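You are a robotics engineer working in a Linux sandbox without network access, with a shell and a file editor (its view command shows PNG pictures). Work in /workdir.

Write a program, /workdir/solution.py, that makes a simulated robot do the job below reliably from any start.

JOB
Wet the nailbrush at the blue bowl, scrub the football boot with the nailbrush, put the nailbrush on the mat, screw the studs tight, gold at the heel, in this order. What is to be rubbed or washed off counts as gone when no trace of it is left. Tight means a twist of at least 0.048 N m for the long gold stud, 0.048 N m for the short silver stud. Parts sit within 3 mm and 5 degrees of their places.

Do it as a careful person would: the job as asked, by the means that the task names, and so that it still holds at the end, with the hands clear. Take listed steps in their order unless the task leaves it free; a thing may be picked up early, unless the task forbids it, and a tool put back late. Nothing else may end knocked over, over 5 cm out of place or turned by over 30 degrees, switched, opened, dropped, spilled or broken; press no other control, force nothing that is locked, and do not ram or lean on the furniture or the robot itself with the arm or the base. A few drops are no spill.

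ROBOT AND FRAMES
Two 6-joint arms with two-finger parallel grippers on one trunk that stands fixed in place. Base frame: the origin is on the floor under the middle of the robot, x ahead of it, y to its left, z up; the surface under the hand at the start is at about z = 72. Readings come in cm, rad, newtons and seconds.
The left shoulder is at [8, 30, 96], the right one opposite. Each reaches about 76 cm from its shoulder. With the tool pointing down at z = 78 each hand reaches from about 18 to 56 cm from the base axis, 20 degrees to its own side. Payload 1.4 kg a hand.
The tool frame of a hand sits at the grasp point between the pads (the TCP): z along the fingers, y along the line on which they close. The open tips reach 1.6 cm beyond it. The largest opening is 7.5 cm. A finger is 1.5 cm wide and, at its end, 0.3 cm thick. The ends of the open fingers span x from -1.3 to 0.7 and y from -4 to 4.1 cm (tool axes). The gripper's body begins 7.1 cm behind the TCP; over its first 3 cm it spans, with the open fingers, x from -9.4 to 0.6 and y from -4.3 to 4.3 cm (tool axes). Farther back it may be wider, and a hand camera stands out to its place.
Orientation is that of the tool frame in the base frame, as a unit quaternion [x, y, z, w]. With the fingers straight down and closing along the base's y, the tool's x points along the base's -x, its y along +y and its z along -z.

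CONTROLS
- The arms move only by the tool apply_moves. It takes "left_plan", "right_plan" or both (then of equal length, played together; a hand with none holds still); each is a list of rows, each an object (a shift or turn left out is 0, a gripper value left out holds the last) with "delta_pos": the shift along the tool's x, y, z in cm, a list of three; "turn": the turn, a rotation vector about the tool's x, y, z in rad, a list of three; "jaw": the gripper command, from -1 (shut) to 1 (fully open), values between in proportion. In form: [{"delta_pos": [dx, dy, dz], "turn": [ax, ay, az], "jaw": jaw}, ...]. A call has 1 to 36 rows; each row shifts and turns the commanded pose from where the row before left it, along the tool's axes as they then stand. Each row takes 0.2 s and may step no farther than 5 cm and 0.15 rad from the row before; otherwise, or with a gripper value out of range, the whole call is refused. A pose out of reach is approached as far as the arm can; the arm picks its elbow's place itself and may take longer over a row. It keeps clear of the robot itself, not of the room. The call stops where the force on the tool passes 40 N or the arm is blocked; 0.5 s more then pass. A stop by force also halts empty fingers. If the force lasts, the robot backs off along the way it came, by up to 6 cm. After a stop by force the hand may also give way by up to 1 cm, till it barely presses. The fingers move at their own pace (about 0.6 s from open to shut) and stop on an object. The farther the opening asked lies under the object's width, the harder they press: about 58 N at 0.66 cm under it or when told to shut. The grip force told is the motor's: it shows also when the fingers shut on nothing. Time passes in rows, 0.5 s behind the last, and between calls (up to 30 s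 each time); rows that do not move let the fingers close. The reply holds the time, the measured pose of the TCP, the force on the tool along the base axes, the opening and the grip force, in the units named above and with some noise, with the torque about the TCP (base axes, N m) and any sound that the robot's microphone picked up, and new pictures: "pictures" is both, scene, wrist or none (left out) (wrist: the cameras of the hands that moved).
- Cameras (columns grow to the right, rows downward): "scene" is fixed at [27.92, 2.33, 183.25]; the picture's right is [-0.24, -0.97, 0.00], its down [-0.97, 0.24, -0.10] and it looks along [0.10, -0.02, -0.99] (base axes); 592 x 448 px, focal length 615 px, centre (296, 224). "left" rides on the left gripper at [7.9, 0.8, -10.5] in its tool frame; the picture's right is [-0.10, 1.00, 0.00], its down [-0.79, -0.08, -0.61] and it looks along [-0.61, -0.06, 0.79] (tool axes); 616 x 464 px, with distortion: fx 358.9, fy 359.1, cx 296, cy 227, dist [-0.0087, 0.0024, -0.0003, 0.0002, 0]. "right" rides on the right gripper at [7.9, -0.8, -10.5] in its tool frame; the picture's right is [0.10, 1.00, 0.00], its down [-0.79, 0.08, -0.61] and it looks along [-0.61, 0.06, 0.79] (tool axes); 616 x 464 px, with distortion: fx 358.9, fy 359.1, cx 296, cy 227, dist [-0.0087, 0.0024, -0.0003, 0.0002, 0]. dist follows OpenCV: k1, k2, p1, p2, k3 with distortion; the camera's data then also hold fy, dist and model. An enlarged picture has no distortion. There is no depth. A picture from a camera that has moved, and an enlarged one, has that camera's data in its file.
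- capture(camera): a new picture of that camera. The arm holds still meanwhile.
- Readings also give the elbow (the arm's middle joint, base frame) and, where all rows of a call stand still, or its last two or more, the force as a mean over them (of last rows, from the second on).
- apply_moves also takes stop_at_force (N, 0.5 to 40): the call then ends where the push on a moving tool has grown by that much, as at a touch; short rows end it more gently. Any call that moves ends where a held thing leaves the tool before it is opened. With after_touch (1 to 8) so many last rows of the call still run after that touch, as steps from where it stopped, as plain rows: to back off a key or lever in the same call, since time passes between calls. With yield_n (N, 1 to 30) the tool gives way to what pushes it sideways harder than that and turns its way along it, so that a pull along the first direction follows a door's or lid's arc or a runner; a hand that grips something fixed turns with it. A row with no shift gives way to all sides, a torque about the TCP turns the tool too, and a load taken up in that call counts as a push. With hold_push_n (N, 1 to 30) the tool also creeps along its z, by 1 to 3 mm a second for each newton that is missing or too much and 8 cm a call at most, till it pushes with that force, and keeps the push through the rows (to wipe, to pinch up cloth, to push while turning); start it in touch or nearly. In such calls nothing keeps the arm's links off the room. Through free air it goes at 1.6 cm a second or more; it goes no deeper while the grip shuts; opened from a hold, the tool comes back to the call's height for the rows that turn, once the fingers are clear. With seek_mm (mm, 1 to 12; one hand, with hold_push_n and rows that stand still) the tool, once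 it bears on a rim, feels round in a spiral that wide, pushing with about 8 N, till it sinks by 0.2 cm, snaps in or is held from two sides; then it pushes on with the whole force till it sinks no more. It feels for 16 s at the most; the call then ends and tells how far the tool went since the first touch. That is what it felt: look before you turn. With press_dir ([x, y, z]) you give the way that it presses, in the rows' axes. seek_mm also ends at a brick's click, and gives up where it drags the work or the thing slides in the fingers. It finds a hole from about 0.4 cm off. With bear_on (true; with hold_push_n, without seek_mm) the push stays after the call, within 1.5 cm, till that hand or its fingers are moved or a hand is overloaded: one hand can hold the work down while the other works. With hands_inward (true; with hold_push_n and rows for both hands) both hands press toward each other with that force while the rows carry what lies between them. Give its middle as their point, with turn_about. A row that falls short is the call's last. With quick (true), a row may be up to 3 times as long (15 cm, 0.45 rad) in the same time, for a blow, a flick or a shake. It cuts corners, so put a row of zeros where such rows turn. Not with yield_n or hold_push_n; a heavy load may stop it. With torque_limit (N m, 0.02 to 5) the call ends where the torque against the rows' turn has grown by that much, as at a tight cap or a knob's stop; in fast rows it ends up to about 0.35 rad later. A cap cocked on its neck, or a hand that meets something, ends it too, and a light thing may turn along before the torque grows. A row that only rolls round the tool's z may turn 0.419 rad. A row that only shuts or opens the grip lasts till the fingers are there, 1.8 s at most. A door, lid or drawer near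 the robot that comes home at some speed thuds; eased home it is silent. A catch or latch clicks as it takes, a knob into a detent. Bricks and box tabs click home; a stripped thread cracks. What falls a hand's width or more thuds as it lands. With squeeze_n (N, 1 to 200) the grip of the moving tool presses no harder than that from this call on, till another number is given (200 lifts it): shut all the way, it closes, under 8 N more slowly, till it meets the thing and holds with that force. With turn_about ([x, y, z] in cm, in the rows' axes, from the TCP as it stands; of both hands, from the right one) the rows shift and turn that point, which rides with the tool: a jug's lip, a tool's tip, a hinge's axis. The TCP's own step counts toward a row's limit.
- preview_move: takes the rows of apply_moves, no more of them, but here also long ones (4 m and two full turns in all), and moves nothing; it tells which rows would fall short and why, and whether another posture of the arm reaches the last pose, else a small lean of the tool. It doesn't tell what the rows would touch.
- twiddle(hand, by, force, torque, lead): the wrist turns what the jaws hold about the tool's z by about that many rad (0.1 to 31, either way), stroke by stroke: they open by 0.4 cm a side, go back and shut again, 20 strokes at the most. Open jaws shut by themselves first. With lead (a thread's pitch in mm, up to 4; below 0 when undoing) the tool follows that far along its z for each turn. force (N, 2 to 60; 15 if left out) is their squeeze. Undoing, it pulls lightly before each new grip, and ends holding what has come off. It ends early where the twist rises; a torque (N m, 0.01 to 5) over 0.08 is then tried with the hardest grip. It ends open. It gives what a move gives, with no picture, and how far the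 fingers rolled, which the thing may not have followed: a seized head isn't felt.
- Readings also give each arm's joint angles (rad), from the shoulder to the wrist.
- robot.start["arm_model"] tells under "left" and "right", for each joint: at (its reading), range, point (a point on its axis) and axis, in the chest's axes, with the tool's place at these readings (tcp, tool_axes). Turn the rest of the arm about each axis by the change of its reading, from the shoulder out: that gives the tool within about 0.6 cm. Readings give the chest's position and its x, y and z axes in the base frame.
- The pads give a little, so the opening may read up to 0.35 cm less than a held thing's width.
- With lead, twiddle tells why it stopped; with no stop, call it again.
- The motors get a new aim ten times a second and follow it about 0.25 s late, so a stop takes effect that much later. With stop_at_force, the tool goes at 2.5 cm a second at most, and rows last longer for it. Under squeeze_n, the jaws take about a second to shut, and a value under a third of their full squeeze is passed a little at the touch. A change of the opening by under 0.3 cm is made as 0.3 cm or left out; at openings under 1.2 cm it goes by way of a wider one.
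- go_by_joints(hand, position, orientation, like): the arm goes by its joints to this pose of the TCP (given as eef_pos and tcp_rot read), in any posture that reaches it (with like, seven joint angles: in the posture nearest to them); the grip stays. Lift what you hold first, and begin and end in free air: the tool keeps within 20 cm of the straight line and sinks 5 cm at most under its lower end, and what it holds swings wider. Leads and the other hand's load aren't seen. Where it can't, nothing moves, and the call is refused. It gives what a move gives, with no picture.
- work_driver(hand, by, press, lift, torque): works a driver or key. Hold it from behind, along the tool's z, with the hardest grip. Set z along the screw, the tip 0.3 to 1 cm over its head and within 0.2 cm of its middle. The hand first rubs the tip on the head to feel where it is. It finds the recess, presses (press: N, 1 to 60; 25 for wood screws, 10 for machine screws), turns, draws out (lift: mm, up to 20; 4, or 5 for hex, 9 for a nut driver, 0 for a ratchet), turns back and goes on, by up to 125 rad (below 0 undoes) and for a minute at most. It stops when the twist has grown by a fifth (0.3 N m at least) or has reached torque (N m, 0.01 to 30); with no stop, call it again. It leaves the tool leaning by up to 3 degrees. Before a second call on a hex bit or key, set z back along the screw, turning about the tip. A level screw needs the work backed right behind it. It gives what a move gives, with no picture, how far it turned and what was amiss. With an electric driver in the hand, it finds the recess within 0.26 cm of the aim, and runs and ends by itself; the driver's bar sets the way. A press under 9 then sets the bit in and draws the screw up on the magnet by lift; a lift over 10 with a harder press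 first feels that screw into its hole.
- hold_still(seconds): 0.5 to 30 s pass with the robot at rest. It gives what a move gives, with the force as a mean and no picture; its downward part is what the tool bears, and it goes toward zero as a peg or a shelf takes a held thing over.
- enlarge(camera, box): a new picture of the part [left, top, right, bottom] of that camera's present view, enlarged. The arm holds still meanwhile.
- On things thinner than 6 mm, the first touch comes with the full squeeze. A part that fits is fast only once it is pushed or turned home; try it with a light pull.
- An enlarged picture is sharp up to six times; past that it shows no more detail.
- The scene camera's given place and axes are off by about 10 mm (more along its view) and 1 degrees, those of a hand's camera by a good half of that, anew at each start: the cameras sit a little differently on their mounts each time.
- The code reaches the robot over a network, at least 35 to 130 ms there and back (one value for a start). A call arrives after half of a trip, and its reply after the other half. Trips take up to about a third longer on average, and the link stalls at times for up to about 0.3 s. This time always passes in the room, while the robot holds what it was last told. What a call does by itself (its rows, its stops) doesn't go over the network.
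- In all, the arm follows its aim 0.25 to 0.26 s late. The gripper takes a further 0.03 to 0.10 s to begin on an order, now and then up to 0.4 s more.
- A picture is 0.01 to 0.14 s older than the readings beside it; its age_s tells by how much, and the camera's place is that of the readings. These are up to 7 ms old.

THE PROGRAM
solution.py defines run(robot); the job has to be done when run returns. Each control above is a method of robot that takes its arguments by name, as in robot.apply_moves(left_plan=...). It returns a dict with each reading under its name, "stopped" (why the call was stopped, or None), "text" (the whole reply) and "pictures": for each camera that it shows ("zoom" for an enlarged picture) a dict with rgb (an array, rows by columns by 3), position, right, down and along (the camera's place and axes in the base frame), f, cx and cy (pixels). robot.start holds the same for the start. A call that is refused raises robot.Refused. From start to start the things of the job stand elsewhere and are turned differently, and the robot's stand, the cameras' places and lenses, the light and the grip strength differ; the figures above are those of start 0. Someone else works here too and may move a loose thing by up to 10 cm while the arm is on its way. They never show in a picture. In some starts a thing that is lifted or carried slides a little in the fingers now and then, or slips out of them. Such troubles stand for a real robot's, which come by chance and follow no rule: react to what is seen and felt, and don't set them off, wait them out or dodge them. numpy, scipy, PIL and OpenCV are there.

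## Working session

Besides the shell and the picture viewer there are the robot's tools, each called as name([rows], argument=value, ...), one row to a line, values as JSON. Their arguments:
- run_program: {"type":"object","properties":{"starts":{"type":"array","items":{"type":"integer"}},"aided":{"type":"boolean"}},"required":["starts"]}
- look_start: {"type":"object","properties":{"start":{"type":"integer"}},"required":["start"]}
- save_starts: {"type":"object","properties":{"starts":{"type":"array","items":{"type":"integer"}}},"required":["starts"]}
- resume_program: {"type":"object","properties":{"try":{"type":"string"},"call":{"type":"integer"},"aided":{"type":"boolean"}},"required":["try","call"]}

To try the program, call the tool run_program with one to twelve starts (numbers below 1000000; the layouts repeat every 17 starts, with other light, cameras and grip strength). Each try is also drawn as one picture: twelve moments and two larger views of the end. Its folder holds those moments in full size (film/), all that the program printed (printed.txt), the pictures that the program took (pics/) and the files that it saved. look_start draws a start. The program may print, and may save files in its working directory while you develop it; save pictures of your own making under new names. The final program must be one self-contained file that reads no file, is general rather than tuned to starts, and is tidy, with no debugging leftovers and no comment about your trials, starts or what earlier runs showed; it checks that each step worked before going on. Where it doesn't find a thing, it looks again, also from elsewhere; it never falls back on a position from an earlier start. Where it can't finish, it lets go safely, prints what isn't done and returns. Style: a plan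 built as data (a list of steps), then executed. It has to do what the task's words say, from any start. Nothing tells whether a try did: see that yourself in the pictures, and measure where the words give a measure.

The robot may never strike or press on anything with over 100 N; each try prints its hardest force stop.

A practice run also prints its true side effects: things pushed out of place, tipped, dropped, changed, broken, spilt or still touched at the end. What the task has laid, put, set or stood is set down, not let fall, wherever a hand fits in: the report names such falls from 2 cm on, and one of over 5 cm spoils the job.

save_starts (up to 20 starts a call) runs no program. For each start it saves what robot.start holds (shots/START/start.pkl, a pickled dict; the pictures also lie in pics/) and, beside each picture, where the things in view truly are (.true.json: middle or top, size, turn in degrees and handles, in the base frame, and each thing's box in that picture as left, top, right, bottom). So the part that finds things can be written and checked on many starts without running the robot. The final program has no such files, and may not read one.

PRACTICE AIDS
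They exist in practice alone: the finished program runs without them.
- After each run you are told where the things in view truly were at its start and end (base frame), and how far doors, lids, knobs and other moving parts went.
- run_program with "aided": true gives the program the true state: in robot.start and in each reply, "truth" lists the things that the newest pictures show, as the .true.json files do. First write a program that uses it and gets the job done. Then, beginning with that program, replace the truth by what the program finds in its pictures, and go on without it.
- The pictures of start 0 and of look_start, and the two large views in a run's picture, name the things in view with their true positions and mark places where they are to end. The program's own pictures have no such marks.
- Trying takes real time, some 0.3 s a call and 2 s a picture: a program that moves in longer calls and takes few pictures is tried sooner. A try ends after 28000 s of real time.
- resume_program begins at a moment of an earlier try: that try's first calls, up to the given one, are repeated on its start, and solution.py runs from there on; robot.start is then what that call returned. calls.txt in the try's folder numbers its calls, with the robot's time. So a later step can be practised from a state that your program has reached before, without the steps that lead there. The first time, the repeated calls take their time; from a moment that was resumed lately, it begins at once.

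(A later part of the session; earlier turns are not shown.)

```bash
cd /workdir; cat src/p8_fit.py
```

```text
# ---------------------------------------------------------------- handling a stud

WASHER_TOP = 0.07                         # above the sole
STARTED = 0.45                            # from the washer up to a stud whose thread has just caught
PITCH = 0.08
GRIP = np.array([0.22, 0.0, 1.32])        # where a leaning hand takes the hexagon, tool frame
ROUND_STUD = 3.1                          # opening that clears the hexagon's corners
LEANS = [attitude(0, lean) for lean in np.arange(-35, 51, 5) * DEG]
STROKE = 122 * DEG
UNFIT = 5.0                               # drawback of a grip that cannot start the thread


def hand_heading(R):
    return heading(R[..., 1]) - np.pi / 2


def hand_lean(held):
    """Lean of a hand that holds a stud upright."""
    return np.arctan2(-held.axis[..., 0], -held.axis[..., 2])


def holding_axes(held, yaw, tilt=0.0):
    """Tool axes at a heading that hold a stud with its cone tilted forward by an angle."""
    sideways = unit(np.array([0, 1.0, 0]) - held.axis * held.axis[1])
    return spin(UP, yaw) @ spin((0, 1, 0), tilt) @ np.array([np.cross(sideways, held.axis), sideways, held.axis])


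def upright(held, tip, yaw):
    """Tool pose at a heading that holds a stud upright with its pin's end at a point."""
    R = holding_axes(held, yaw)
    return tip - R @ held.tip, R


def leaning(point, yaw, lean, grip=GRIP):
    R = attitude(yaw, lean)
    return point - R @ grip, R


def square_grips(stud, points):
    """Tool poses that take a stud's hexagon between nearly level jaws, each with its drawback."""
    for k, across in enumerate(level(np.arange(12) * 30 * DEG) @ stud.R.T):
        if abs(across[2]) < 0.35:
            forward = unit(np.cross(across, UP))
            axes = np.array([forward, across, np.cross(forward, across)]).T
            for R, (point, drawback) in itertools.product(axes @ LEANS, points):
                yield (stud.middle - R @ point, R), drawback + 0.5 * (k % 2 == 0)


def skew_grips(stud, points):
    """Tool poses that take a stud between level jaws at any heading, only to move it."""
    for axes in spin(UP, np.arange(0, 360, 15) * DEG):
        width = (stud.hull() - stud.middle) @ axes[:, 1]
        middle = stud.middle + (width.min() + width.max()) / 2 * axes[:, 1]
        for R, (point, drawback) in itertools.product(axes @ LEANS, points):
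            yield (middle - R @ point, R), drawback + 4 * abs(stud.axis @ axes[:, 1])


# Ways to take a stud, the best first: the grips, their opening, the least gap, and grip points with their drawbacks.
TAKES = [(square_grips, ROUND_STUD, 0.1, [(GRIP, 0.0), ((-0.15, 0, 1.35), 0.1), ((0.33, 0, 1.45), 0.3)]),
         (square_grips, 2.55, -0.1, [(GRIP, 0.6), ((-0.15, 0, 1.35), 0.7), ((-0.5, 0, 1.35), 0.9),
                                     ((0.3, 0, 1.48), 1.0), ((-0.3, 0, 1.48), 1.1)]),
         (skew_grips, 3.6, 0.0, [((0, 0, 1.2), 6.0), ((0, 0, 1.42), 6.3)]),
         (skew_grips, 3.2, -0.35, [((0, 0, 1.2), 9.0), ((0, 0, 1.42), 9.3)])]


def find_seat(sketch, near, span=0.3):
    """The washer of a socket in a picture, up to `span` cm from a place."""
    return search(Rings(near, WASHER), [sketch], np.arange(-span, span + 0.01, 0.1), loose=(0.6, 0.003), reach=0.07)


def arc(pose_at, start, end, step=0.135):
    return [pose_at(yaw) for yaw in np.linspace(start, end, 2 + int(abs(end - start) / step))[1:]]


class Fitter(Washer):
    """Finds the studs, starts them in their sockets and screws them tight, all with the left hand."""

    def __init__(self, robot):
        super().__init__(robot)
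        self.tight, self.tried, self.unseen = set(), [], []

    # -- plans

    def swing(self, point, pose_at, skip=()):
        """The range of headings round a point, a stroke wide at the most, through which the hand turns freely."""
        arm, straight = self.left, heading(point - self.left.base)
        yaws = straight + np.arange(-99, 100, 3) * DEG
        sunk = max(0, self.scene.boot.p[2] + WASHER_TOP - point[2])
        free = self.scene.room(arm, [raised(pose_at(yaw), sunk) for yaw in yaws], ROUND_STUD, skip) > 0.02
        labels, count = ndimage.label(free)
        if not count:
            return straight, straight
        low, high = yaws[labels == np.bincount(labels)[1:].argmax() + 1][[0, -1]]
        half = min(STROKE, high - low) / 2
        middle = np.clip(straight, low + half, high - half)
        return middle - half, middle + half

    def heading_near(self, yaw):
        """The hand's present heading, counted within half a turn of a given one."""
        return yaw + wrap(hand_heading(self.left.pose()[1]) - yaw)

    def above(self, pose, height):
        """A pose higher up, and drawn back as far as the arm's reach asks."""
        arm = self.left
        poses = [(pose[0] + height * (UP - back * level(hand_heading(pose[1]))), pose[1]) for back in (0, 0.3, 0.6, 1.0)]
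        return poses[np.minimum(arm.chain.margin(arm.joints(*stack(poses))), 0.04).argmax()]

    def start_drawback(self, socket, held):
        """How badly a grip on a stud serves for starting it in a socket."""
        lean, (x, _, z) = hand_lean(held), held.middle
        if not (24 * DEG < lean < 54 * DEG and abs(held.axis[1]) < 0.3 and -0.65 < x < 0.6 and z < 1.72):
            return UNFIT + abs(wrap(lean - 42 * DEG))
        key = socket, len(self.scene.studs), round(lean / DEG / 2), tuple(np.round([x, z, held.axis[1]], 1))
            seat = self.scene.boot.sockets[socket]
            self.known[key] = np.ptp(self.swing(seat, lambda yaw: upright(held, seat, yaw)))
        return 3 * (STROKE - self.known[key]) + 3 * abs(lean - 43 * DEG) if self.known[key] > 64 * DEG else UNFIT + 0.3

    def best_take(self, stud, socket):
        """The least drawback at which a stud can be taken, and the pose and opening for it."""
        arm, best = self.left, (np.inf, None, None)
        for grips, opening, gap, points in TAKES:
            poses, drawbacks = zip(*grips(stud, points))
            places, axes = stack(poses)
            room, free = np.full(len(poses), np.inf), np.arange(len(poses))
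            for up, width in ((0, opening), (1.2, opening), (2.6, opening), (0, FLATS)):
                if len(free):
                    here = self.scene.room(arm, [raised(poses[i], up) for i in free], width, (stud,))
                    room[free] = np.minimum(room[free], here)
                    free = free[room[free] > gap]
            eyes = places + axes @ arm.mount[0]
            blind = np.mean([np.any([hidden(eyes, stud.middle + up * UP, solid) for solid in self.scene.solids(stud)], 0)
                             for up in (-0.3, 0.1, 0.5)], 0)
            for i in free:
                repeats = sum(np.linalg.norm(p - places[i]) < 1.5 and np.trace(R.T @ axes[i]) > 2.85 for p, R in self.tried)
                drawback = drawbacks[i] + 2 * blind[i] + 0.6 * repeats
                drawback += 0.25 / (room[i] + 0.15) if room[i] > -0.1 else 4 - 10 * room[i]
                drawback += 0.3 * wrap(hand_heading(axes[i]) - heading(stud.p - arm.base)) ** 2
                drawback += self.start_drawback(socket, stud.seen_from(poses[i]))
                best = min(best, (drawback, poses[i], opening), key=lambda b: b[0])
            if best[0] < 10:
                break
        return best

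    def best_lay(self, socket):
        """Where and how to put the held stud down so that it can be taken better."""
        arm, scene, options = self.left, self.scene, []
        held, cone, now = arm.held, 109 if arm.held.kind == "gold" else 120, arm.pose()[1]
        ways = [(holding_axes(held, 0, tilt * DEG), abs(tilt) / 40)
                for tilt in (0, 40, -40, 90, -90, cone, -cone, 140, -140, 180)]
        ways.append((spin(UP, -hand_heading(now)) @ now, 0.5 if abs(held.axis[1]) > 0.2 else 5))
        for (R, drawback), turn in itertools.product(ways, np.arange(-90, 91, 30) * DEG):
            for place in scene.boot.world(list(itertools.product((-21.5, -16, -8.5), range(-18, 19, 6), [BOARD]))):
                stud = held.carried((np.zeros(3), spin(UP, heading(place - arm.base) + turn) @ R))
                stud.p = stud.p + (place - stud.middle) * [1, 1, 0] + (scene.ground(place) - stud.hull()[:, 2].min()) * UP
                if all(np.linalg.norm(other.p - stud.p) > 4.5 for other in scene.studs):
                    options.append((stud, drawback + 0.3 * (scene.ground(place) == scene.table)))
        for height in (0, 0.5, 1.0):                 # above the ground, where the fingers have no room lower down
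            studs = [stud.placed(stud.p + height * UP, stud.R) for stud, _ in options]
            room = np.min([scene.room(arm, [raised(held.holder(s), up) for s in studs], ROUND_STUD) for up in (0, 2.6)], 0)
            drawbacks = np.where(room > 0.05, [drawback for _, drawback in options] + 0.1 / (abs(room) + 0.05), np.inf)
            best = [i for i in np.argsort(drawbacks + 0.01 * np.sin(np.arange(len(studs))))[:30] if room[i] > 0.05]
            if best:
                return studs[min(best, key=lambda i: 0.3 * drawbacks[i] + self.best_take(studs[i], socket)[0])]
        raise Trouble("there is no place to put the stud down")

    # -- handling

    def feel_stud(self, span=0.8):
        """Make sure that the stud is still in the hand and see how it sits there; the picture."""
        arm = self.left
        if arm.opening < 0.25:
            arm.held, self.scene.searched = None, False
            raise Trouble("the stud left the hand")
        seen, sketch = self.watch(arm.load(), span)
        if seen.score < 0.4:
            held = arm.held
            turns = from_vector(np.array(list(itertools.product((-20, 0, 20), (-40, -20, 0, 20, 40), (-20, 0, 20)))) * DEG)
            guesses = [held.placed(held.middle - R @ held.R @ held.CENTRE, R @ held.R).carried(arm.pose()) for R in turns]
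            seen = max(seen, best_match(sketch, guesses, 1.0, 10), key=lambda stud: stud.score)
        if seen.score > SEEN:
            arm.held = seen.seen_from(arm.pose())
        return sketch

    def close_in(self, stud, wanted, blind):
        """Lead the open jaws round a stud by sight, or if `blind` allows, by its last place; whether they are there."""
        arm = self.left
        arm.line(raised(wanted.holder(stud), 1.9), step=0.7)
        arm.settle(raised(wanted.holder(stud), 1.9), wanted.middle, (0.3, 0.12, 0.4), arm.pose()[1], tries=2)
        arm.line(raised(wanted.holder(stud), 0.2), step=0.7)
        for attempt in range(6):
            arm.settle(wanted.holder(stud), wanted.middle, (0.12, 0.025, 0.12), arm.pose()[1], tries=3)
            arm.relax()
            seen = self.watch(stud)[0]
            if seen.score < SEEN or np.linalg.norm(to_vector(seen.R @ stud.R.T)) > 14 * DEG:
                if attempt:
                    self.unseen.append(stud.middle)
                    return blind and seen.score < SEEN
                continue
            stud.p, stud.R, stud.sureness = seen.p, seen.R, seen.sureness
            miss = stud.seen_from(arm.pose()).middle - wanted.middle
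            if abs(miss[1]) < 0.035 + 0.01 * attempt and np.linalg.norm(miss) < 0.16:
                break
        return True

    def take_stud(self, stud, grip, opening):
        """Take a stud; unseen only if it was lost from the camera's sight in that place before, and still lies there."""
        arm, scene = self.left, self.scene
        blind = any(np.linalg.norm(stud.middle - place) < 1 for place in self.unseen)
        self.tried.append(grip)
        arm.set_opening(opening)
        scene.travel(arm, raised(grip, 2.6))
        arm.resync()
        arm.relax()
        wanted, seen = stud.seen_from(grip), named_like(self.examine(stud.middle, stud, 1.2), stud)
        if seen.score > SEEN:
            same = stud.alike(seen, 1.0, 10 * DEG)
            stud.p, stud.R, stud.sureness = seen.p, seen.R, 0.0
            if not same or scene.room(arm, [raised(wanted.holder(stud), 0.6)], opening, (stud,))[0] < -0.6:
                return self.rest(stud)
        elif not blind:
            self.unseen.append(stud.middle)
            scene.searched = False
            raise Trouble("the stud does not show where it was")
        if not self.close_in(stud, wanted, blind):
            arm.rise(2.6)
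            return self.rest(stud)
        held = stud.seen_from(arm.pose())
        arm.set_opening(0, rest=9, squeeze_n=6)
        if 1.3 < arm.opening < opening - 0.3:
            scene.studs.remove(stud)
            arm.held = held
            arm.set_opening(0, rest=3, squeeze_n=40)
        else:
            arm.set_opening(opening, rest=4)
            scene.searched = not blind
        self.debug('taken')
        arm.rise(3, step=0.8)

    def lay_stud(self, place):
        arm, planned = self.left, self.left.held.holder(place)
        self.scene.travel(arm, raised(planned, 2.6))
        self.feel_stud()
        pose = named_like(arm.load(), place).seen_from(arm.pose()).holder(place)
        pose = pose if self.scene.room(arm, [pose], ROUND_STUD)[0] > -0.1 else planned
        arm.line(raised(pose, 0.5), step=0.7)
        arm.line(raised(pose, -0.25), step=0.15, rest=2)
        arm.relax()
        self.scene.studs.append(self.rest(arm.load()))
        arm.held = None
        arm.set_opening(max(ROUND_STUD, arm.opening + 1.2), rest=6)
        arm.rise(2.6, step=0.7)

    def fetch(self, socket):
        """Get a stud of the right kind into the hand in a grip that can start it, by way of other grips if need be."""
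        arm, scene = self.left, self.scene
        for _ in range(12):
            if arm.held:
                self.feel_stud()
                if arm.held.kind == KINDS[socket] and self.start_drawback(socket, arm.held) < UNFIT:
                    return
                self.lay_stud(self.best_lay(socket))
            if not scene.searched:
                self.survey()
            if socket in self.screwed:
                return
            takes = [(*self.best_take(stud, socket), stud) for stud in scene.studs
                     if stud.kind == KINDS[socket] and stud not in self.screwed.values()]
            takes.sort(key=lambda take: take[0] - 20 * (take[3].p[2] > scene.boot.p[2]))     # those on the sole first
            _, grip, opening, stud = takes[0] if takes else [None] * 4
            if grip is None:
                scene.searched = False
                raise Trouble(f"no {KINDS[socket]} stud can be taken")
            self.take_stud(stud, grip, opening)
        raise Trouble("the stud cannot be brought upright")

    # -- screwing

    def occupied(self, socket, seat):
        """Whether a stud that was lost stands in a socket already; if so, count it as started."""
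        if socket not in self.seats:
            return False
        sketch = self.close_up(seat + UP, 5)
        sketch.view.solids.append(self.left.load().solid())
        guesses = [Stud(KINDS[socket], seat + STARTED * UP, spin(UP, yaw * DEG)) for yaw in (0, 15, 30, 45)]
        stud = best_match(sketch, guesses, 0.4, 3)
        self.debug('occupied %.2f %s' % (stud.score, stands_at(stud, seat)))
        if stud.score > SURE and stands_at(stud, seat):
            self.screwed[socket] = stud
            self.scene.studs = [known for known in self.scene.studs if np.linalg.norm(known.p - stud.p) > 1.5] + [stud]
        return socket in self.screwed

    def start_thread(self, socket):
        """Set the held stud on a socket and turn it till its thread has caught."""
        arm, scene = self.left, self.scene
        seat = self.seats.get(socket, scene.boot.sockets[socket] + WASHER_TOP * UP)
        high = self.swing(seat, lambda yaw: upright(arm.held, seat, yaw))[1]
        scene.travel(arm, self.above(upright(arm.held, seat, high), 4))
        arm.resync()
        arm.relax()
        held = arm.held
        self.feel_stud()
        if held.alike(arm.held, 0.3, 8 * DEG):       # within what a picture against a busy ground can tell
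            arm.held = held
        if self.occupied(socket, seat):
            return
        washer = find_seat(self.close_up(seat, 3.5), seat)
        washer = washer if washer.score > 0.28 else find_seat(self.close_up(seat, 6), seat, 1.2)
        if washer.score < 0.22:
            self.seats.pop(socket, None)
            raise Trouble("the socket was not made out")
        self.seats[socket] = washer.p
        for offset in (0, 0, 0.14, -0.14, 0.28, -0.28):
            if self.start_drawback(socket, arm.held) >= UNFIT:
                raise Trouble("the stud has slid in the fingers")
            if self.first_turn(socket, *self.aim_stud(socket, offset)):
                return
        arm.rise(3)
        raise Trouble("the thread did not catch")

    def aim_stud(self, socket, offset):
        """Bring the held stud's pin right over its socket, or `offset` cm beyond; that place and the hand's heading."""
        arm, seat = self.left, self.seats[socket]
        high = self.swing(seat, lambda yaw: upright(arm.held, seat, yaw))[1]
        arm.follow(arc(lambda yaw: upright(arm.held, seat + 0.9 * UP, yaw), self.heading_near(high), high), rest=0)
        arm.line(upright(arm.held, seat + 0.35 * UP, high), step=0.7)
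        for attempt in range(5):
            arm.relax()
            sketch = self.feel_stud(0.4)
            sketch.view.solids.append(arm.load().solid())
            washer, side = find_seat(sketch, seat), unit(np.cross(seat - sketch.view.p, UP))
            washer = washer if washer.score > 0.2 else find_seat(sketch, seat, 1.0)
            aside, higher = (washer.p - seat) @ side, (washer.p - seat)[2]
            if washer.score > 0.25 and abs(aside) < 0.3:
                self.seats[socket] = seat = seat + 0.8 * (aside * side + (abs(higher) > 0.3) * higher * UP)
            aim = seat + offset * np.cross(UP, side)
            miss = arm.load().tip - aim
            if np.linalg.norm(miss[:2]) < 0.06 + 0.01 * attempt and miss[2] < 0.7:
                break
            if miss[2] < 0.12:                       # the pin must not be dragged over the washer
                arm.rise(0.3)
            arm.settle(upright(arm.held, aim + 0.28 * UP, high), arm.held.tip, (0.04, 0.04, 0.15), tries=4)
        return aim, high

    def first_turn(self, socket, aim, high):
        """Press the stud down, turn it and pull lightly. Unless it then comes up, let go of it and say so."""
        arm, caught = self.left, True
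        low = self.swing(aim, lambda yaw: upright(arm.held, aim - 0.2 * UP, yaw))[0]
        poses = [upright(arm.held, aim - depth * UP, high) for depth in (-0.05, 0.1, 0.25, 0.4, 0.4)]
        aims = arm.aims(arm.joints(*stack(poses + arc(lambda yaw: upright(arm.held, aim - 0.35 * UP, yaw), high, low, 0.1))))
        try:
            arm.send(aims + aims[-1:])
            self.debug('first turn %.0f %.0f' % (high / DEG, low / DEG))
            pressed = min(arm.load().tip[2], aim[2] + 0.1)
            for _ in range(2):
                arm.rise(0.7, step=0.2)
                self.debug('pulled')
            self.feel_stud()
            caught = arm.load().tip[2] < pressed + 0.55
            if caught:
                self.seats[socket][2] = arm.load().p[2] - STARTED
        finally:
            if caught and arm.held:
                self.screwed[socket], arm.held = arm.load(), None
                self.scene.studs.append(self.screwed[socket])
                arm.relax()
                arm.set_opening(ROUND_STUD, rest=3)
                arm.rise(2.6, step=0.7)
        return caught

    def run_down(self, socket):
        """Turn a started stud stroke by stroke till it stands so fast that it forces the jaws apart."""
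        spanner, seated, spun = Spanner(self, socket), None, False
        arm, stud = self.left, spanner.stud
        for turns in (6.5, 2, 2, 6.5, 2, 2):
            if not spanner.approach():
                del self.screwed[socket]
                self.scene.searched = False
                raise Trouble("the stud does not stand in its socket")
            seated = seated or max(spanner.seat[2] + 0.25, stud.p[2] - 0.25)
            if spun and stud.p[2] > seated + 0.1:
                del self.screwed[socket]
                raise Trouble("the stud turns without going down")
            spanner.lower()
            if stud.p[2] < seated and spanner.stands_fast():
                self.tight.add(socket)
                return arm.rise(3, step=0.7)
            spun = spanner.runs_freely(turns) and turns > 6
            arm.back_off()
        raise Trouble("the stud does not get tight")

    def screw_in(self, socket):
        if socket not in self.screwed:
            self.fetch(socket)
        if socket not in self.screwed:
            self.start_thread(socket)
        if self.left.held:
            self.lay_stud(self.best_lay(socket))
        if socket not in self.tight:
            self.run_down(socket)


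class Spanner:
    """The left hand on a started stud: it shuts on two flats, turns from a high heading to a low one and swings back."""

    def __init__(self, fitter, socket):
        self.fitter, self.arm, self.stud, self.seat = fitter, fitter.left, fitter.screwed[socket], fitter.seats[socket]
        point = self.seat + 0.6 * UP
        swings = [(lean, *fitter.swing(self.seat, lambda yaw: leaning(point, yaw, lean), (self.stud,)))
                  for lean in np.array([50, 45, 40, 35, 53]) * DEG]
        self.lean, low, high = max(swings, key=lambda swing: round(swing[2] - swing[1], 1))
        if high - low < 62 * DEG:
            raise Trouble("the hand has no room to turn the stud")
        ends = self.arm.joints(*stack([leaning(point, yaw, self.lean) for yaw in (low, high)]))
        if high - low < 120 * DEG or self.arm.chain.margin(ends).min() < 0.06:
            low, high = (low + high) / 2 - 30 * DEG, min(high, (low + high) / 2 + 45 * DEG)
        self.low, self.high = low, high

    @property
    def start(self):
        """The highest heading at which the jaws lie along two flats."""
        return self.high + 2 * DEG - (self.high + 2 * DEG - heading(self.stud.R[:, 0])) % (60 * DEG)

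    def at(self, yaw, up=0.0):
        return leaning(np.r_[self.stud.p[:2], max(self.stud.middle[2], self.seat[2] + 0.6) + up], yaw, self.lean)

    def see(self, span=0.5):
        """Whether the stud shows upright in its place; if so, note how far it has come and how it is turned."""
        stud = self.stud
        stud.R = spin(UP, heading(stud.R[:, 0]))
        seen = self.fitter.watch(stud, span, (0, -20, 20))[0]
        if seen.score < SEEN or seen.tilt > 8 * DEG or np.linalg.norm(seen.p - stud.p) > span + 0.4:
            return False
        stud.p, stud.R = seen.p, spin(UP, heading(seen.R[:, 0]))
        return True

    def approach(self):
        """Go above the stud; whether it is seen from there, or else from another side."""
        self.fitter.scene.travel(self.arm, self.fitter.above(self.at(self.start), 2.6))
        self.arm.resync()
        if self.see(0.9):
            return True
        self.arm.line(self.fitter.above(self.at(self.low + 10 * DEG), 2.6))
        return self.see(0.9)

    def lower(self):
        self.arm.line(self.fitter.above(self.at(self.start), 2.6))
        self.arm.line(self.at(self.start, 0.2), step=0.7)

    def swing_back(self, up, rest):
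        self.arm.follow(arc(lambda yaw: self.at(yaw, up), self.fitter.heading_near(self.low), self.start), rest)

    def let_go(self):
        self.stud.R = spin(UP, hand_heading(self.arm.pose()[1]))
        self.arm.jaw = 2 * ROUND_STUD / FULL_OPENING - 1
        self.arm.relax(2)

    def take(self, look):
        """Swing back and shut the jaws; their opening."""
        arm = self.arm
        self.swing_back(0.2, 2)
        if look:
            self.see()
        self.swing_back(0.1, 0)
        arm.follow([self.at(self.start)] * 7, rest=0, jaws=[arm.jaw] + [-1.0] * 6, squeeze_n=25)
        self.debug('shut %s' % (arm.pose()[0] - self.at(self.start)[0]))
        if np.linalg.norm(arm.pose()[0] - self.at(self.start)[0]) > 0.8:
            self.let_go()
            arm.astray = True
            raise Stopped("the hand has drifted off the stud")
        return arm.opening

    def turn(self, end, step, **options):
        """Turn to a heading and let go; the opening that the jaws had there."""
        try:
            self.arm.follow(arc(self.at, self.start, end, step), **options)
            self.debug('turned')
            return self.arm.opening
        finally:
            self.let_go()

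    def runs_freely(self, turns):
        """Whether the stud makes that many turns without a rise of the twist."""
        askew = False
        try:
            for stroke in range(round(turns * 6 / (np.degrees(self.high - self.low) // 60))):
                askew = abs(self.take(stroke % 4 == 0 or askew) - FLATS + 0.08) > 0.08
                self.stud.p = self.stud.p - PITCH * (self.start - self.low) / (2 * np.pi) * UP
                self.turn(self.low, 0.135, torque_limit=0.15)
        except Stopped:
            return False
        return True

    def stands_fast(self):
        """Whether the stud's corners force the turning jaws apart, which takes several times the twist asked for."""
        shut = self.take(True)
        return self.turn(self.start - 27 * DEG, 0.05, rest=2) > max(shut, FLATS - 0.06) + 0.1 and shut > FLATS - 0.2
```

```bash
cd /workdir; python3 /tmp/soles.py 042; ls runs/042_start190; cat /tmp/b190.py; cat full.py; cat src/exp.py; cat src/p9_plan.py
```

```text
calls.txt
film
film.png
pics
printed.txt
solution.py
exec(open('/workdir/src/off.py').read())
import builtins; print=builtins.print
np.set_printoptions(precision=2,suppress=True,linewidth=160)
J,get=station(3,Worker); L=J.left; sc=J.scene; sc.searched=True
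v=View(pic('/workdir/runs/042_start190/pics/885_zoom.png'))
mid=v.p+v.rays(np.array([[290.,262]]))[0]*1; ray=unit(mid-v.p); place=v.p+ray*(73.7-v.p[2])/ray[2]
sk=Sketch(v,place); s=best_match(sk,[g.placed(g.p-g.middle+place,g.R) for g in resting_poses('silver')],1.0,12)
print(s.score,s.middle,s.tilt/DEG,s.axis)
s.p=s.p-s.middle+sc.boot.world([-1.6,-14.6,-12.6]); J.rest(s)
sc.studs=[Stud('silver',sc.boot.sockets[i]+0.07*UP,np.eye(3)) for i in (4,5,2)]+[s]
pickle.dump((s.p,s.R),open('/tmp/s190.pkl','wb'))
arm=L
for grips,opening,gap,points in TAKES:
    poses,drawbacks=zip(*grips(s,points)); places,axes=stack(poses)
    room=np.min([sc.room(arm,[raised(p,up) for p in poses],w,(s,)) for up,w in ((0,opening),(1.2,opening),(2.6,opening),(0,FLATS))],0)
    print(grips.__name__,opening,(room>gap).sum())
    rows=[]
    for i in np.nonzero(room>gap)[0]:
        bl=[np.mean([np.any([hidden((places[i]+h*UP+axes[i]@arm.mount[0])[None],s.middle+up*UP,so) for so in sc.solids(s)],0) for up in (-0.3,0.1,0.5)]) for h in (0,2.6)]
        rows.append((round(hand_heading(axes[i])/DEG),round(np.arctan2(axes[i][:,2]@level(hand_heading(axes[i])),-axes[i][2,2])/DEG),round(room[i],2),*np.round(bl,1),round(drawbacks[i],1),round(J.start_drawback(3,s.seen_from(poses[i])),1)))
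    seen=set()
    for r in rows:
        if r[:2] not in seen: seen.add(r[:2]); print('   ',*r)
for k in range(14):
    d,g,o=J.best_take(s,3); J.tried.append(g); print(round(d,1),o,ln(g))
import sys; sys.path.insert(0,'/workdir/src')
import dev,pickle,time; dev.load(globals()); exec(open('/workdir/src/exp.py').read())
@guard
def run(robot):
    J=Worker(robot); spy_all(robot,J); J.carry_out(make_plan(J))
import json
LOG=[]
def truth(robot,arm=None):
    r=robot.capture(camera=arm.side if arm else 'scene'); return r['truth']
def near(T,p,name='stud'):
    c=[t for t in T if name in t['name']]
    return min(c,key=lambda t:np.linalg.norm(np.array(t['centre'])-p)) if c else None
def quick_cal(sc,arm,count=7):
    boot=sc.boot
    p,R=arm.pose(); arm.line((p+[0,0,7],R),rest=0); arm.resync()
    q,eye=sc.lookouts(arm,boot.sockets,(22,27,33,40))
    steep=unit(eye-boot.p)[:,2]; k=steep>min(.5,steep.max()-.15); q,eye=q[k],eye[k]
    for g in spread_out(q,q[np.linalg.norm(q-np.median(q,0),axis=1).argmin()],count):
        sc.travel(arm,arm.pose_at(g)); v=arm.look()
        arm.brightest=np.maximum(arm.brightest,v.rgb.max(2))
        ok=boot.sight(arm,v)
        if ok: rms=arm.calibrate()
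        log('cal',len(q),g,ok,len(arm.sightings[-1][2]) if ok else 0,round(rms,2) if ok else '')
    arm.tips=finger_tips(arm); rms=arm.calibrate()
    e=arm.error;log('calibrated',arm.side,arm.tips is not None,round(rms,2),'off',e[:6]/DEG,'shift',e[6:9],'cam',e[9:12],e[12:15]/DEG,'lash',(BACKLASH+e[16:])/DEG)
def guard(f):
    def run(robot):
        import traceback
        try: f(robot)
        except Exception as e:
            log(traceback.format_exc()); print('EXC',repr(e)[:100])
    return run
def save_state(name,*arms):
    pickle.dump([{k:v for k,v in a.__dict__.items() if k not in('robot','reply','lens','chain')}|{'chain':a.chain.__dict__} for a in arms],open(name,'wb'))

def startno():
    return int(os.getcwd().split('start')[-1])
import os
def gpoint(lean):
    d=np.array([np.sin(lean),0,np.cos(lean)]); f=np.array([-np.cos(lean),0,np.sin(lean)])
    s=np.clip(.2*(1/np.tan(max(lean,.01))-np.tan(lean)),-.35,.7)
    return np.array([.5,0,1.58])-.25*d+s*f
def at(point,yaw,lean,G=None):
    R=attitude(yaw,lean); return point-R@(gpoint(lean) if G is None else G),R
def say(tag,arm,G=np.zeros(3),ref=np.zeros(3)):
    p,R=arm.pose(); r=arm.reply
    print(tag,'t%.0f'%r['clock'],'at',p+R@G-ref,'yaw %.1f'%(heading(R[:,1])/DEG-90),'open %.2f'%arm.opening,'grip',r[arm.side+'_grip_force'],'F',arm.force,'M',r[arm.side+'_moment'],r['stopped'] or '', ' '.join(l for l in r['text'].split('\n') if 'sound' in l or 'hear' in l))
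def tz(robot,arm,point,width,ref):
    import json
    arm.lens.p,arm.lens.R=arm.camera(arm.pose()); size=arm.lens.size
    half=size/2*np.clip(width*arm.lens.scale(point)/size[0],1/6,1.); mid=np.clip(arm.lens.pixels(point),half,size-half)
    r=robot.enlarge(camera=arm.side,box=[float(v) for v in np.r_[mid-half,mid+half]])
    t=near(r.get('truth',[]),point)
    if t: print('   truth',np.array(t['centre'])-ref,t['yaw'],t['tilt'])
    return arm.view(r['pictures']['zoom']),t
_log=open('log.txt','w')
def log(*a):
    _print(*a,file=_log,flush=True)
def say(tag,arm,G=np.zeros(3),ref=np.zeros(3)):
    p,R=arm.pose(); r=arm.reply
    log(tag,'t%.0f'%r['clock'],'at',p+R@G-ref,'yaw %.1f'%(heading(R[:,1])/DEG-90),'open %.2f'%arm.opening,'grip',r[arm.side+'_grip_force'],'F',arm.force,'M',r[arm.side+'_moment'],r['stopped'] or '', [l for l in r['text'].split('\n') if not l.startswith(('left','right','chest','clock','stopped'))] or '')
TR={}
def tz(robot,arm,point,width):
    arm.lens.p,arm.lens.R=arm.camera(arm.pose()); size=arm.lens.size
    half=size/2*np.clip(width*arm.lens.scale(point)/size[0],1/6,1.); mid=np.clip(arm.lens.pixels(point),half,size-half)
    r=robot.enlarge(camera=arm.side,box=[float(v) for v in np.r_[mid-half,mid+half]])
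    TR['t']=near(r.get('truth',[]),point)
    return arm.view(r['pictures']['zoom'])
def tt(ref=0):
    t=TR['t']; return 'truth %s %d/%d'%(np.array(t['centre'])-ref,t['yaw'],t['tilt']) if t else ''
NPIC=[0]
def keep(view,*bodies,sk=None):
    from PIL import Image
    im=(255*(view.rgb/255)**.7).astype(np.uint8).copy()
    for b in bodies:
        P,A,L=b.edges(view.p)
        if sk is not None: k=sk.visible(P); P,A=P[k],A[k]
        for a,c in zip(view.pixels(P-.025*A),view.pixels(P+.025*A)): cv2.line(im,tuple((a*16).astype(int)),tuple((c*16).astype(int)),(255,0,255),1,cv2.LINE_AA,4)
    NPIC[0]+=1; Image.fromarray(im).save('fit%03d.jpg'%NPIC[0],quality=85); return NPIC[0]
DATA=[]
def stash(tag,view,arm,**k):
    DATA.append(dict(tag=tag,view={a:b for a,b in view.__dict__.items() if a!='rgb'},png=cv2.imencode('.png',view.rgb)[1],pose=arm.pose(),opening=arm.opening,truth=TR.get('t'),q=arm.q,sense=arm.sense,
        **{a:(b.__dict__ if isinstance(b,Body) else b) for a,b in k.items()}))
    with open('data.pkl','ab') as f: pickle.dump(DATA.pop(),f)
def spy(robot):
    """log every zoom's truth"""
    real=robot.enlarge
    def enlarge(**k):
        r=real(**k); TR['all']=r.get('truth',[]); return r
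    robot.enlarge=enlarge
    g=globals(); w=g['watch']
    def watch(arm,guess,*a,**k):
        s,sk=w(arm,guess,*a,**k); TR['t']=near(TR['all'],s.middle); i=keep(sk.view,s,sk=sk); h=s.seen_from(arm.pose())
        if TR.get('stash'): stash('watch',sk.view,arm,stud=s,guess=guess)
        log('  see',i,s.kind[0],'%.2f'%s.score,'mid',s.middle,'tilt %.1f yaw %.1f'%(s.tilt/DEG,heading(s.R[:,0])/DEG),'in',h.middle,tt()); return s,sk
    g['watch']=watch
def say(tag,arm,G=np.zeros(3),ref=np.zeros(3)):
    p,R=arm.pose(); r=arm.reply
    log(tag,'t%.0f'%r['clock'],'at',p+R@G-ref,'yaw %.1f'%(heading(R[:,1])/DEG-90),'open %.2f'%arm.opening,'grip',r[arm.side+'_grip_force'],'F',arm.force,'M',r[arm.side+'_moment'],r['stopped'] or '', [l for l in r['text'].split('\n') if not l.startswith(('left','right','chest','clock','stop'))] or '')
STD=('clock','_eef_pos','_tcp_rot','_contact_force','_moment','_opening','_grip_force','_joint angles','_elbow','chest','_mean force','picture','joints allow','stops so far')
def tap(robot):
    """log odd reply lines, keep newest truth"""
    for name in ('apply_moves','go_by_joints','capture','enlarge','hold_still'):
        def w(real=getattr(robot,name),name=name,**k):
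            r=real(**k); TR['clock']=r.get('clock',TR.get('clock')); TR['n']=TR.get('n',0)+1
            if r.get('truth'): TR['all']=r['truth']
            odd=[l for l in r['text'].split('\n') if l.strip() and not any(s in l.split(':')[0] for s in STD)]
            if name in('apply_moves','go_by_joints') and (odd or r['stopped']): log('    !',TR['n'],name,r['stopped'],' / '.join(odd)[:300])
            return r
        setattr(robot,name,w)
def trace(obj,*names):
    for name in names:
        def w(*a,real=getattr(obj,name),name=name,**k):
            log('t%.0f #%d'%(TR.get('clock') or 0,TR.get('n',0)),name,*[x.side if isinstance(x,Arm) else x for x in a if isinstance(x,(str,Arm,int,float))])
            return real(*a,**k)
        setattr(obj,name,w)
def tru(name,p=0):
    t=near(TR.get('all',[]),p,name); return 'truth %s y%s t%s'%(t.get('centre',t.get('top')),t.get('yaw'),t.get('tilt')) if t else 'truth -'
def over(v,b):
    im=(255*(v.rgb/255)**.7).astype(np.uint8).copy(); m=red_parts(v).astype(np.uint8)
    cv2.drawContours(im,cv2.findContours(m,cv2.RETR_LIST,cv2.CHAIN_APPROX_NONE)[0],-1,(255,255,0),1)
    for H,c in((BACK_HULL,(0,255,255)),(BRISTLE_HULL,(0,0,255))):
        cv2.polylines(im,[cv2.convexHull((16*v.pixels(b.p+H@b.R.T).clip(-2000,2000)).astype(np.int32))],True,c,1,cv2.LINE_AA,4)
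    NPIC[0]+=1; cv2.imwrite('fit%03d.jpg'%NPIC[0],im[...,::-1]); return NPIC[0]
def spy_large(J):
    g=globals(); f=g['fit_brush']
    def fit_brush(guess,sils,*a,**k):
        b=f(guess,sils,*a,**k); TR['fit']=TR.get('fit',[])[-1:]+[b]; TR['view']=sils[-1].view; return b
    g['fit_brush']=fit_brush
    def tell(tag,b,*more):
        log('   '+tag,over(TR['view'],b),'/'.join('%.2f'%x.score for x in TR['fit']),(b.p-1.85*b.axis+TR.get('off',0)).round(1),'y%.0f t%.1f'%(heading(b.R[:,0])/DEG,b.tilt/DEG),*more,tru('brush')); TR['fit']=[]
    def make_out_brush(*a,real=J.make_out_brush):
        r=real(*a); tell('found %s'%r,J.scene.brush); return r
    def see_brush(arm,real=J.see_brush):
        r=real(arm); tell('brush %s'%r,TR['fit'][-1]); return r
    def feel_brush(arm,real=J.feel_brush):
        r=real(arm); tell('held',arm.load(),'in',arm.held.middle.round(1),'lean %.0f'%(hand_lean(arm.held)/DEG),'o%.2f'%arm.opening); return r
    def see_bowl(view,d,real=J.see_bowl):
        r=real(view,d); b=J.scene.bowl; log('   bowl',r,keep(view,b),'%.2f'%b.score,(b.p+TR.get('off',0)).round(1),tru('bowl')); return r
    for w in (make_out_brush,see_brush,feel_brush,see_bowl): setattr(J,w.__name__,w)
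def freeze(J,name='state.pkl'):
    """pickle a station's state for resume_program"""
    import types
    def enc(o):
        if isinstance(o,(Arm,Chain,View,Boot,Body,Scene)): return ('@',type(o).__name__,{k:enc(v) for k,v in o.__dict__.items() if k not in('robot','reply') and not callable(v)})
        if isinstance(o,list): return [enc(x) for x in o]
        return o
    pickle.dump({k:enc(v) for k,v in J.__dict__.items() if k not in('robot','known','debug') and not callable(v)},open(name,'wb')); log('FROZEN',name,'at call',TR.get('n'))
def thaw(robot,name,C):
    def dec(o):
        if isinstance(o,tuple) and len(o)==3 and isinstance(o[0],str) and o[0]=='@':
            K=globals()[o[1]]; x=K.__new__(K); x.__dict__.update({k:dec(v) for k,v in o[2].items()})
            if K is Arm: x.robot=robot; x.reply=robot.start
            return x
        if isinstance(o,list): return [dec(x) for x in o]
        return o
    J=C.__new__(C); J.__dict__.update({k:dec(v) for k,v in pickle.load(open(name,'rb')).items()}); J.robot=robot; J.known={}; return J

def attempt(J,name,*a,tries=4):
    for i in range(tries):
        try:
            for arm in (J.left,J.right):
                if arm.astray: arm.back_off()
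            return getattr(J,name)(*a)
        except Trouble as e:
            import traceback; log('TROUBLE',name,e,[f.name for f in traceback.extract_tb(e.__traceback__) if f.name!='w'][1:])
    raise RuntimeError('gave up '+name)
def spy_travel(J):
    for arm in (J.left,J.right):
        def w(real=arm.resync,arm=arm):
            if not arm.astray and abs(arm.aim-arm.q).max()>.05: log('   RESYNC',arm.side,'aim',arm.aim,'q',arm.q)
            real()
        arm.resync=w
def spy_studs(J):
    def desc(s):
        t=near(TR.get('all',[]),s.middle+TR.get('off',0)); h=s.seen_from(J.left.pose())
        return '%s %.2f mid %s t%.0f y%.0f in %s lean %.0f | %s'%(s.kind[0],s.score,s.middle,s.tilt/DEG,heading(s.R[:,0])/DEG,h.middle,hand_lean(h)/DEG,
            '%s %s y%s t%s'%(t['name'][-8:],t['centre'],t.get('yaw'),t.get('tilt')) if t else '-')
    def close_up(*a,real=J.close_up,**k):
        TR['sk']=real(*a,**k); return TR['sk']
    def watch(stud,*a,real=J.watch,**k):
        s,sk=real(stud,*a,**k); log('   see',keep(sk.view,s,sk=sk),desc(s)); return s,sk
    def examine(*a,real=J.examine,**k):
        s=real(*a,**k); log('   exa',keep(TR['sk'].view,s,sk=TR['sk']),desc(s)); return s
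    def seat_spy(sk,near_,*a,real=globals()['find_seat']):
        w=real(sk,near_,*a); S=J.scene.boot.sockets; log('   seat',keep(sk.view,w,sk=sk),'%.2f'%w.score,w.p,w.p-S[np.linalg.norm(S-w.p,axis=1).argmin()]); return w
    globals()['find_seat']=seat_spy
    def best_take(stud,socket,real=J.best_take):
        r=real(stud,socket)
        if not TR.get('quiet'):
            h=stud.seen_from(r[1]) if r[1] else None
            log('   take?',stud.kind[0],J.scene.boot.local(stud.middle),'t%.0f'%(stud.tilt/DEG),'%.2f'%r[0],r[2],h and 'in %s lean %.0f yaw %.0f'%(h.middle,hand_lean(h)/DEG,hand_heading(r[1][1])/DEG))
        return r
    def best_lay(socket,real=J.best_lay):
        TR['quiet']=1
        try: s=real(socket)
        finally: TR['quiet']=0
        log('   lay',J.scene.boot.local(s.middle),'t%.0f'%(s.tilt/DEG)); return s
    def swing(*a,real=J.swing,**k):
        r=real(*a,**k); TR['swing']=np.array(r)/DEG; return r
    for f in (close_up,watch,examine,best_take,best_lay,swing): setattr(J,f.__name__,f)
    trace(J,'survey','take_stud','lay_stud','start_thread','run_down')
    J.debug=lambda tag:say('    '+tag,J.left,GRIP); Spanner.debug=lambda self,tag:J.debug(tag)
def freeze(J,name='state.pkl'):
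    import cloudpickle_ as cp
    cp.dump(J,name,globals()); log('FROZEN',name,'at call',TR.get('n'))
def thaw(robot,name,C):
    import cloudpickle_ as cp
    return cp.load(robot,name,C,globals())
def spy_all(robot,J):
    import traceback
    tap(robot); spy_travel(J); spy_studs(J); spy_large(J)
    trace(J,'locate','find_brush','pass_brush','take_brush','set_brush','scrub_round')
    def mud_left(arm,real=J.mud_left):
        m=real(arm); log('   MUD %.2f'%m); return m
    J.mud_left=mud_left
    def attempt(step,real=J.attempt):
        def action(*a):
            try: return step.action(*a)
            except Exception as e:
                log('TROUBLE' if isinstance(e,Trouble) else 'BUG',repr(e)[:150],['%s:%d'%(f.name,f.lineno) for f in traceback.extract_tb(e.__traceback__) if 'exp' not in f.filename and '<str' not in f.filename]); raise
        n=TR.get('n'); ok=real(step._replace(action=action))
        if TR.get('n')!=n:
            TR['k']=TR.get('k',0)+1; log('DONE' if ok else 'FAILED',step.goal,'t',TR['clock'],'cpu %.0f'%time.process_time()); freeze(J,'state%02d.pkl'%TR['k'])
        if 'calib' in step.goal and robot.start.get('truth'):
            b=near(robot.start['truth'],0,'boot')
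            if b: TR['off']=np.array([*b['centre'][:2],86.4])-J.scene.boot.p; log('off',-TR['off'])
        return ok
    J.attempt=attempt
import builtins; _print=builtins.print
def print(*a):
    log('PRINT',*a)
    if str(a[0]).startswith(('Not done','The job','EXC')): _print(str(a[0])[:100])
DROPS=[((-13,-34,TABLE),90,7),((-13,-34,TABLE),165,13),('bowl',90,12),('bowl',165,16),('rim',0,12),((-17,-10,BOARD),90,9),
       ((-17,-8,BOARD),165,14),((0,-5,0),90,6),((-5,-6,0),25,6),((8,-19,BOARD),60,10),((-8,-24,TABLE),-90,8),((-12,-8,RACK),0,9)]
def drop_case(J,case):
    arm,sc=J.right,J.scene
    J.locate(arm,'bowl'); J.hold_brush(arm,'dip'); J.park(J.left)
    where,roll,h=DROPS[case]
    p=sc.bowl.p-5*UP+(where=='rim')*np.array([-4.,0,0]) if isinstance(where,str) else sc.boot.world(where)
    for up in (0,2,4,7,10):
        B=[Brush(p+(h+up)*UP,spin(UP,y*DEG)@spin((0,1,0),t*DEG)@spin((1,0,0),s*roll*DEG)) for y in range(-180,180,15) for t in (0,15,30) for s in (1,-1)]
        P=[arm.held.holder(b) for b in B]; room=sc.room(arm,P,7.5); 
        for i in np.argsort(-np.minimum(room,2)+.01*np.arange(len(room))%6/6)[:6]:
            if room[i]>.8:
                try: sc.travel(arm,P[i])
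                except Trouble as e: log('drop travel',e); J.recover(); continue
                log('DROP',case,up,B[i].p,B[i].tilt/DEG); arm.jaw=1.0
                try: arm.send([arm.aim]*8)
                except Stopped: arm.back_off()
                return
    raise RuntimeError('no drop')

def _read_spy(self,reply,real=Arm._read):
    self.reply=reply; self.force=np.array(reply.get(self.side+"_mean force",reply[self.side+"_contact_force"])); return real(self,reply)
Arm._read=_read_spy


# ---------------------------------------------------------------- the plan

SOCKET_ORDER = {4: "far toe", 5: "near toe", 2: "far middle", 3: "near middle", 0: "far heel", 1: "near heel"}
Step = collections.namedtuple("Step", "goal action arguments tries vital", defaults=((), 6, True))


class Worker(Fitter):
    """Carries out a plan, and leaves everything safe whatever comes of it."""

    def recover(self):
        for arm in (self.left, self.right):
            if arm.astray:
                self.scene.get_free(arm)
            self.lost_brush(arm)

    def attempt(self, step):
        """Whether a step came off within its tries."""
        for _ in range(step.tries):
            try:
                self.recover()
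                step.action(*step.arguments)
                return True
            except Exception as trouble:
                print(f"{step.goal}: {trouble}")
        return False

    def let_go(self, arm):
        """Set down what a hand holds, in a good place or else on what lies under it."""
        if isinstance(arm.held, Stud):
            self.attempt(Step("put the stud down", lambda: arm.held and self.lay_stud(self.best_lay(0)), tries=2))
        elif arm.held:
            self.attempt(Step("put the brush down", self.stow_brush, tries=2))
        if arm.held:
            spheres = arm.load().spheres()
            height = (spheres[:, 2] - spheres[:, 3] - self.scene.ground(spheres[:, :3])).min()
            self.attempt(Step("lower the hand", lambda: arm.line(raised(arm.pose(), -height), 1.0, stop_at_force=15), tries=1))
            arm.held = None
            arm.set_opening(min(arm.opening + 1.5, FULL_OPENING), rest=4)
            arm.back_off()

    def withdraw(self):
        for arm in (self.left, self.right):
            self.let_go(arm)
        for arm in (self.left, self.right):
            self.park(arm)

    def carry_out(self, plan):
        undone = {step.goal: None for step in plan}
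        for step in plan:
            if self.attempt(step):
                undone.pop(step.goal, None)
            elif step.vital:
                break
        self.attempt(Step("clear the hands", self.withdraw, tries=3))
        print("Not done: " + "; ".join(undone) if undone else "The job is done.")


def make_plan(worker):
    studs = [Step(f"screw a {KINDS[socket]} stud tight in the {place} socket", worker.screw_in, (socket,), vital=False)
             for socket, place in SOCKET_ORDER.items()]
    return [Step("find the boot, the bowl, the brush and the mat", worker.find_things, tries=3),
            Step("calibrate the left hand", worker.calibrate, (worker.left, 5), 3),
            Step("calibrate the right hand", worker.calibrate, (worker.right, 4), 3),
            Step("make sure of the mat's place", worker.locate, (worker.right, "mat"), 3),
            Step("wet the brush at the bowl", worker.wet_brush, tries=10),
            Step("scrub the boot", worker.scrub, tries=10),
            Step("put the brush on the mat", worker.stow_brush, tries=10),
            Step("calibrate the left hand for the studs", worker.calibrate, (worker.left, 7), 3),
            *studs,
            *studs,         # one that failed may come off once the others are out of its way
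            Step("free the hands", worker.withdraw, tries=3),
            Step("leave the brush on the mat", worker.check_brush, tries=3)]


def run(robot):
    worker = Worker(robot)
    worker.carry_out(make_plan(worker))
```

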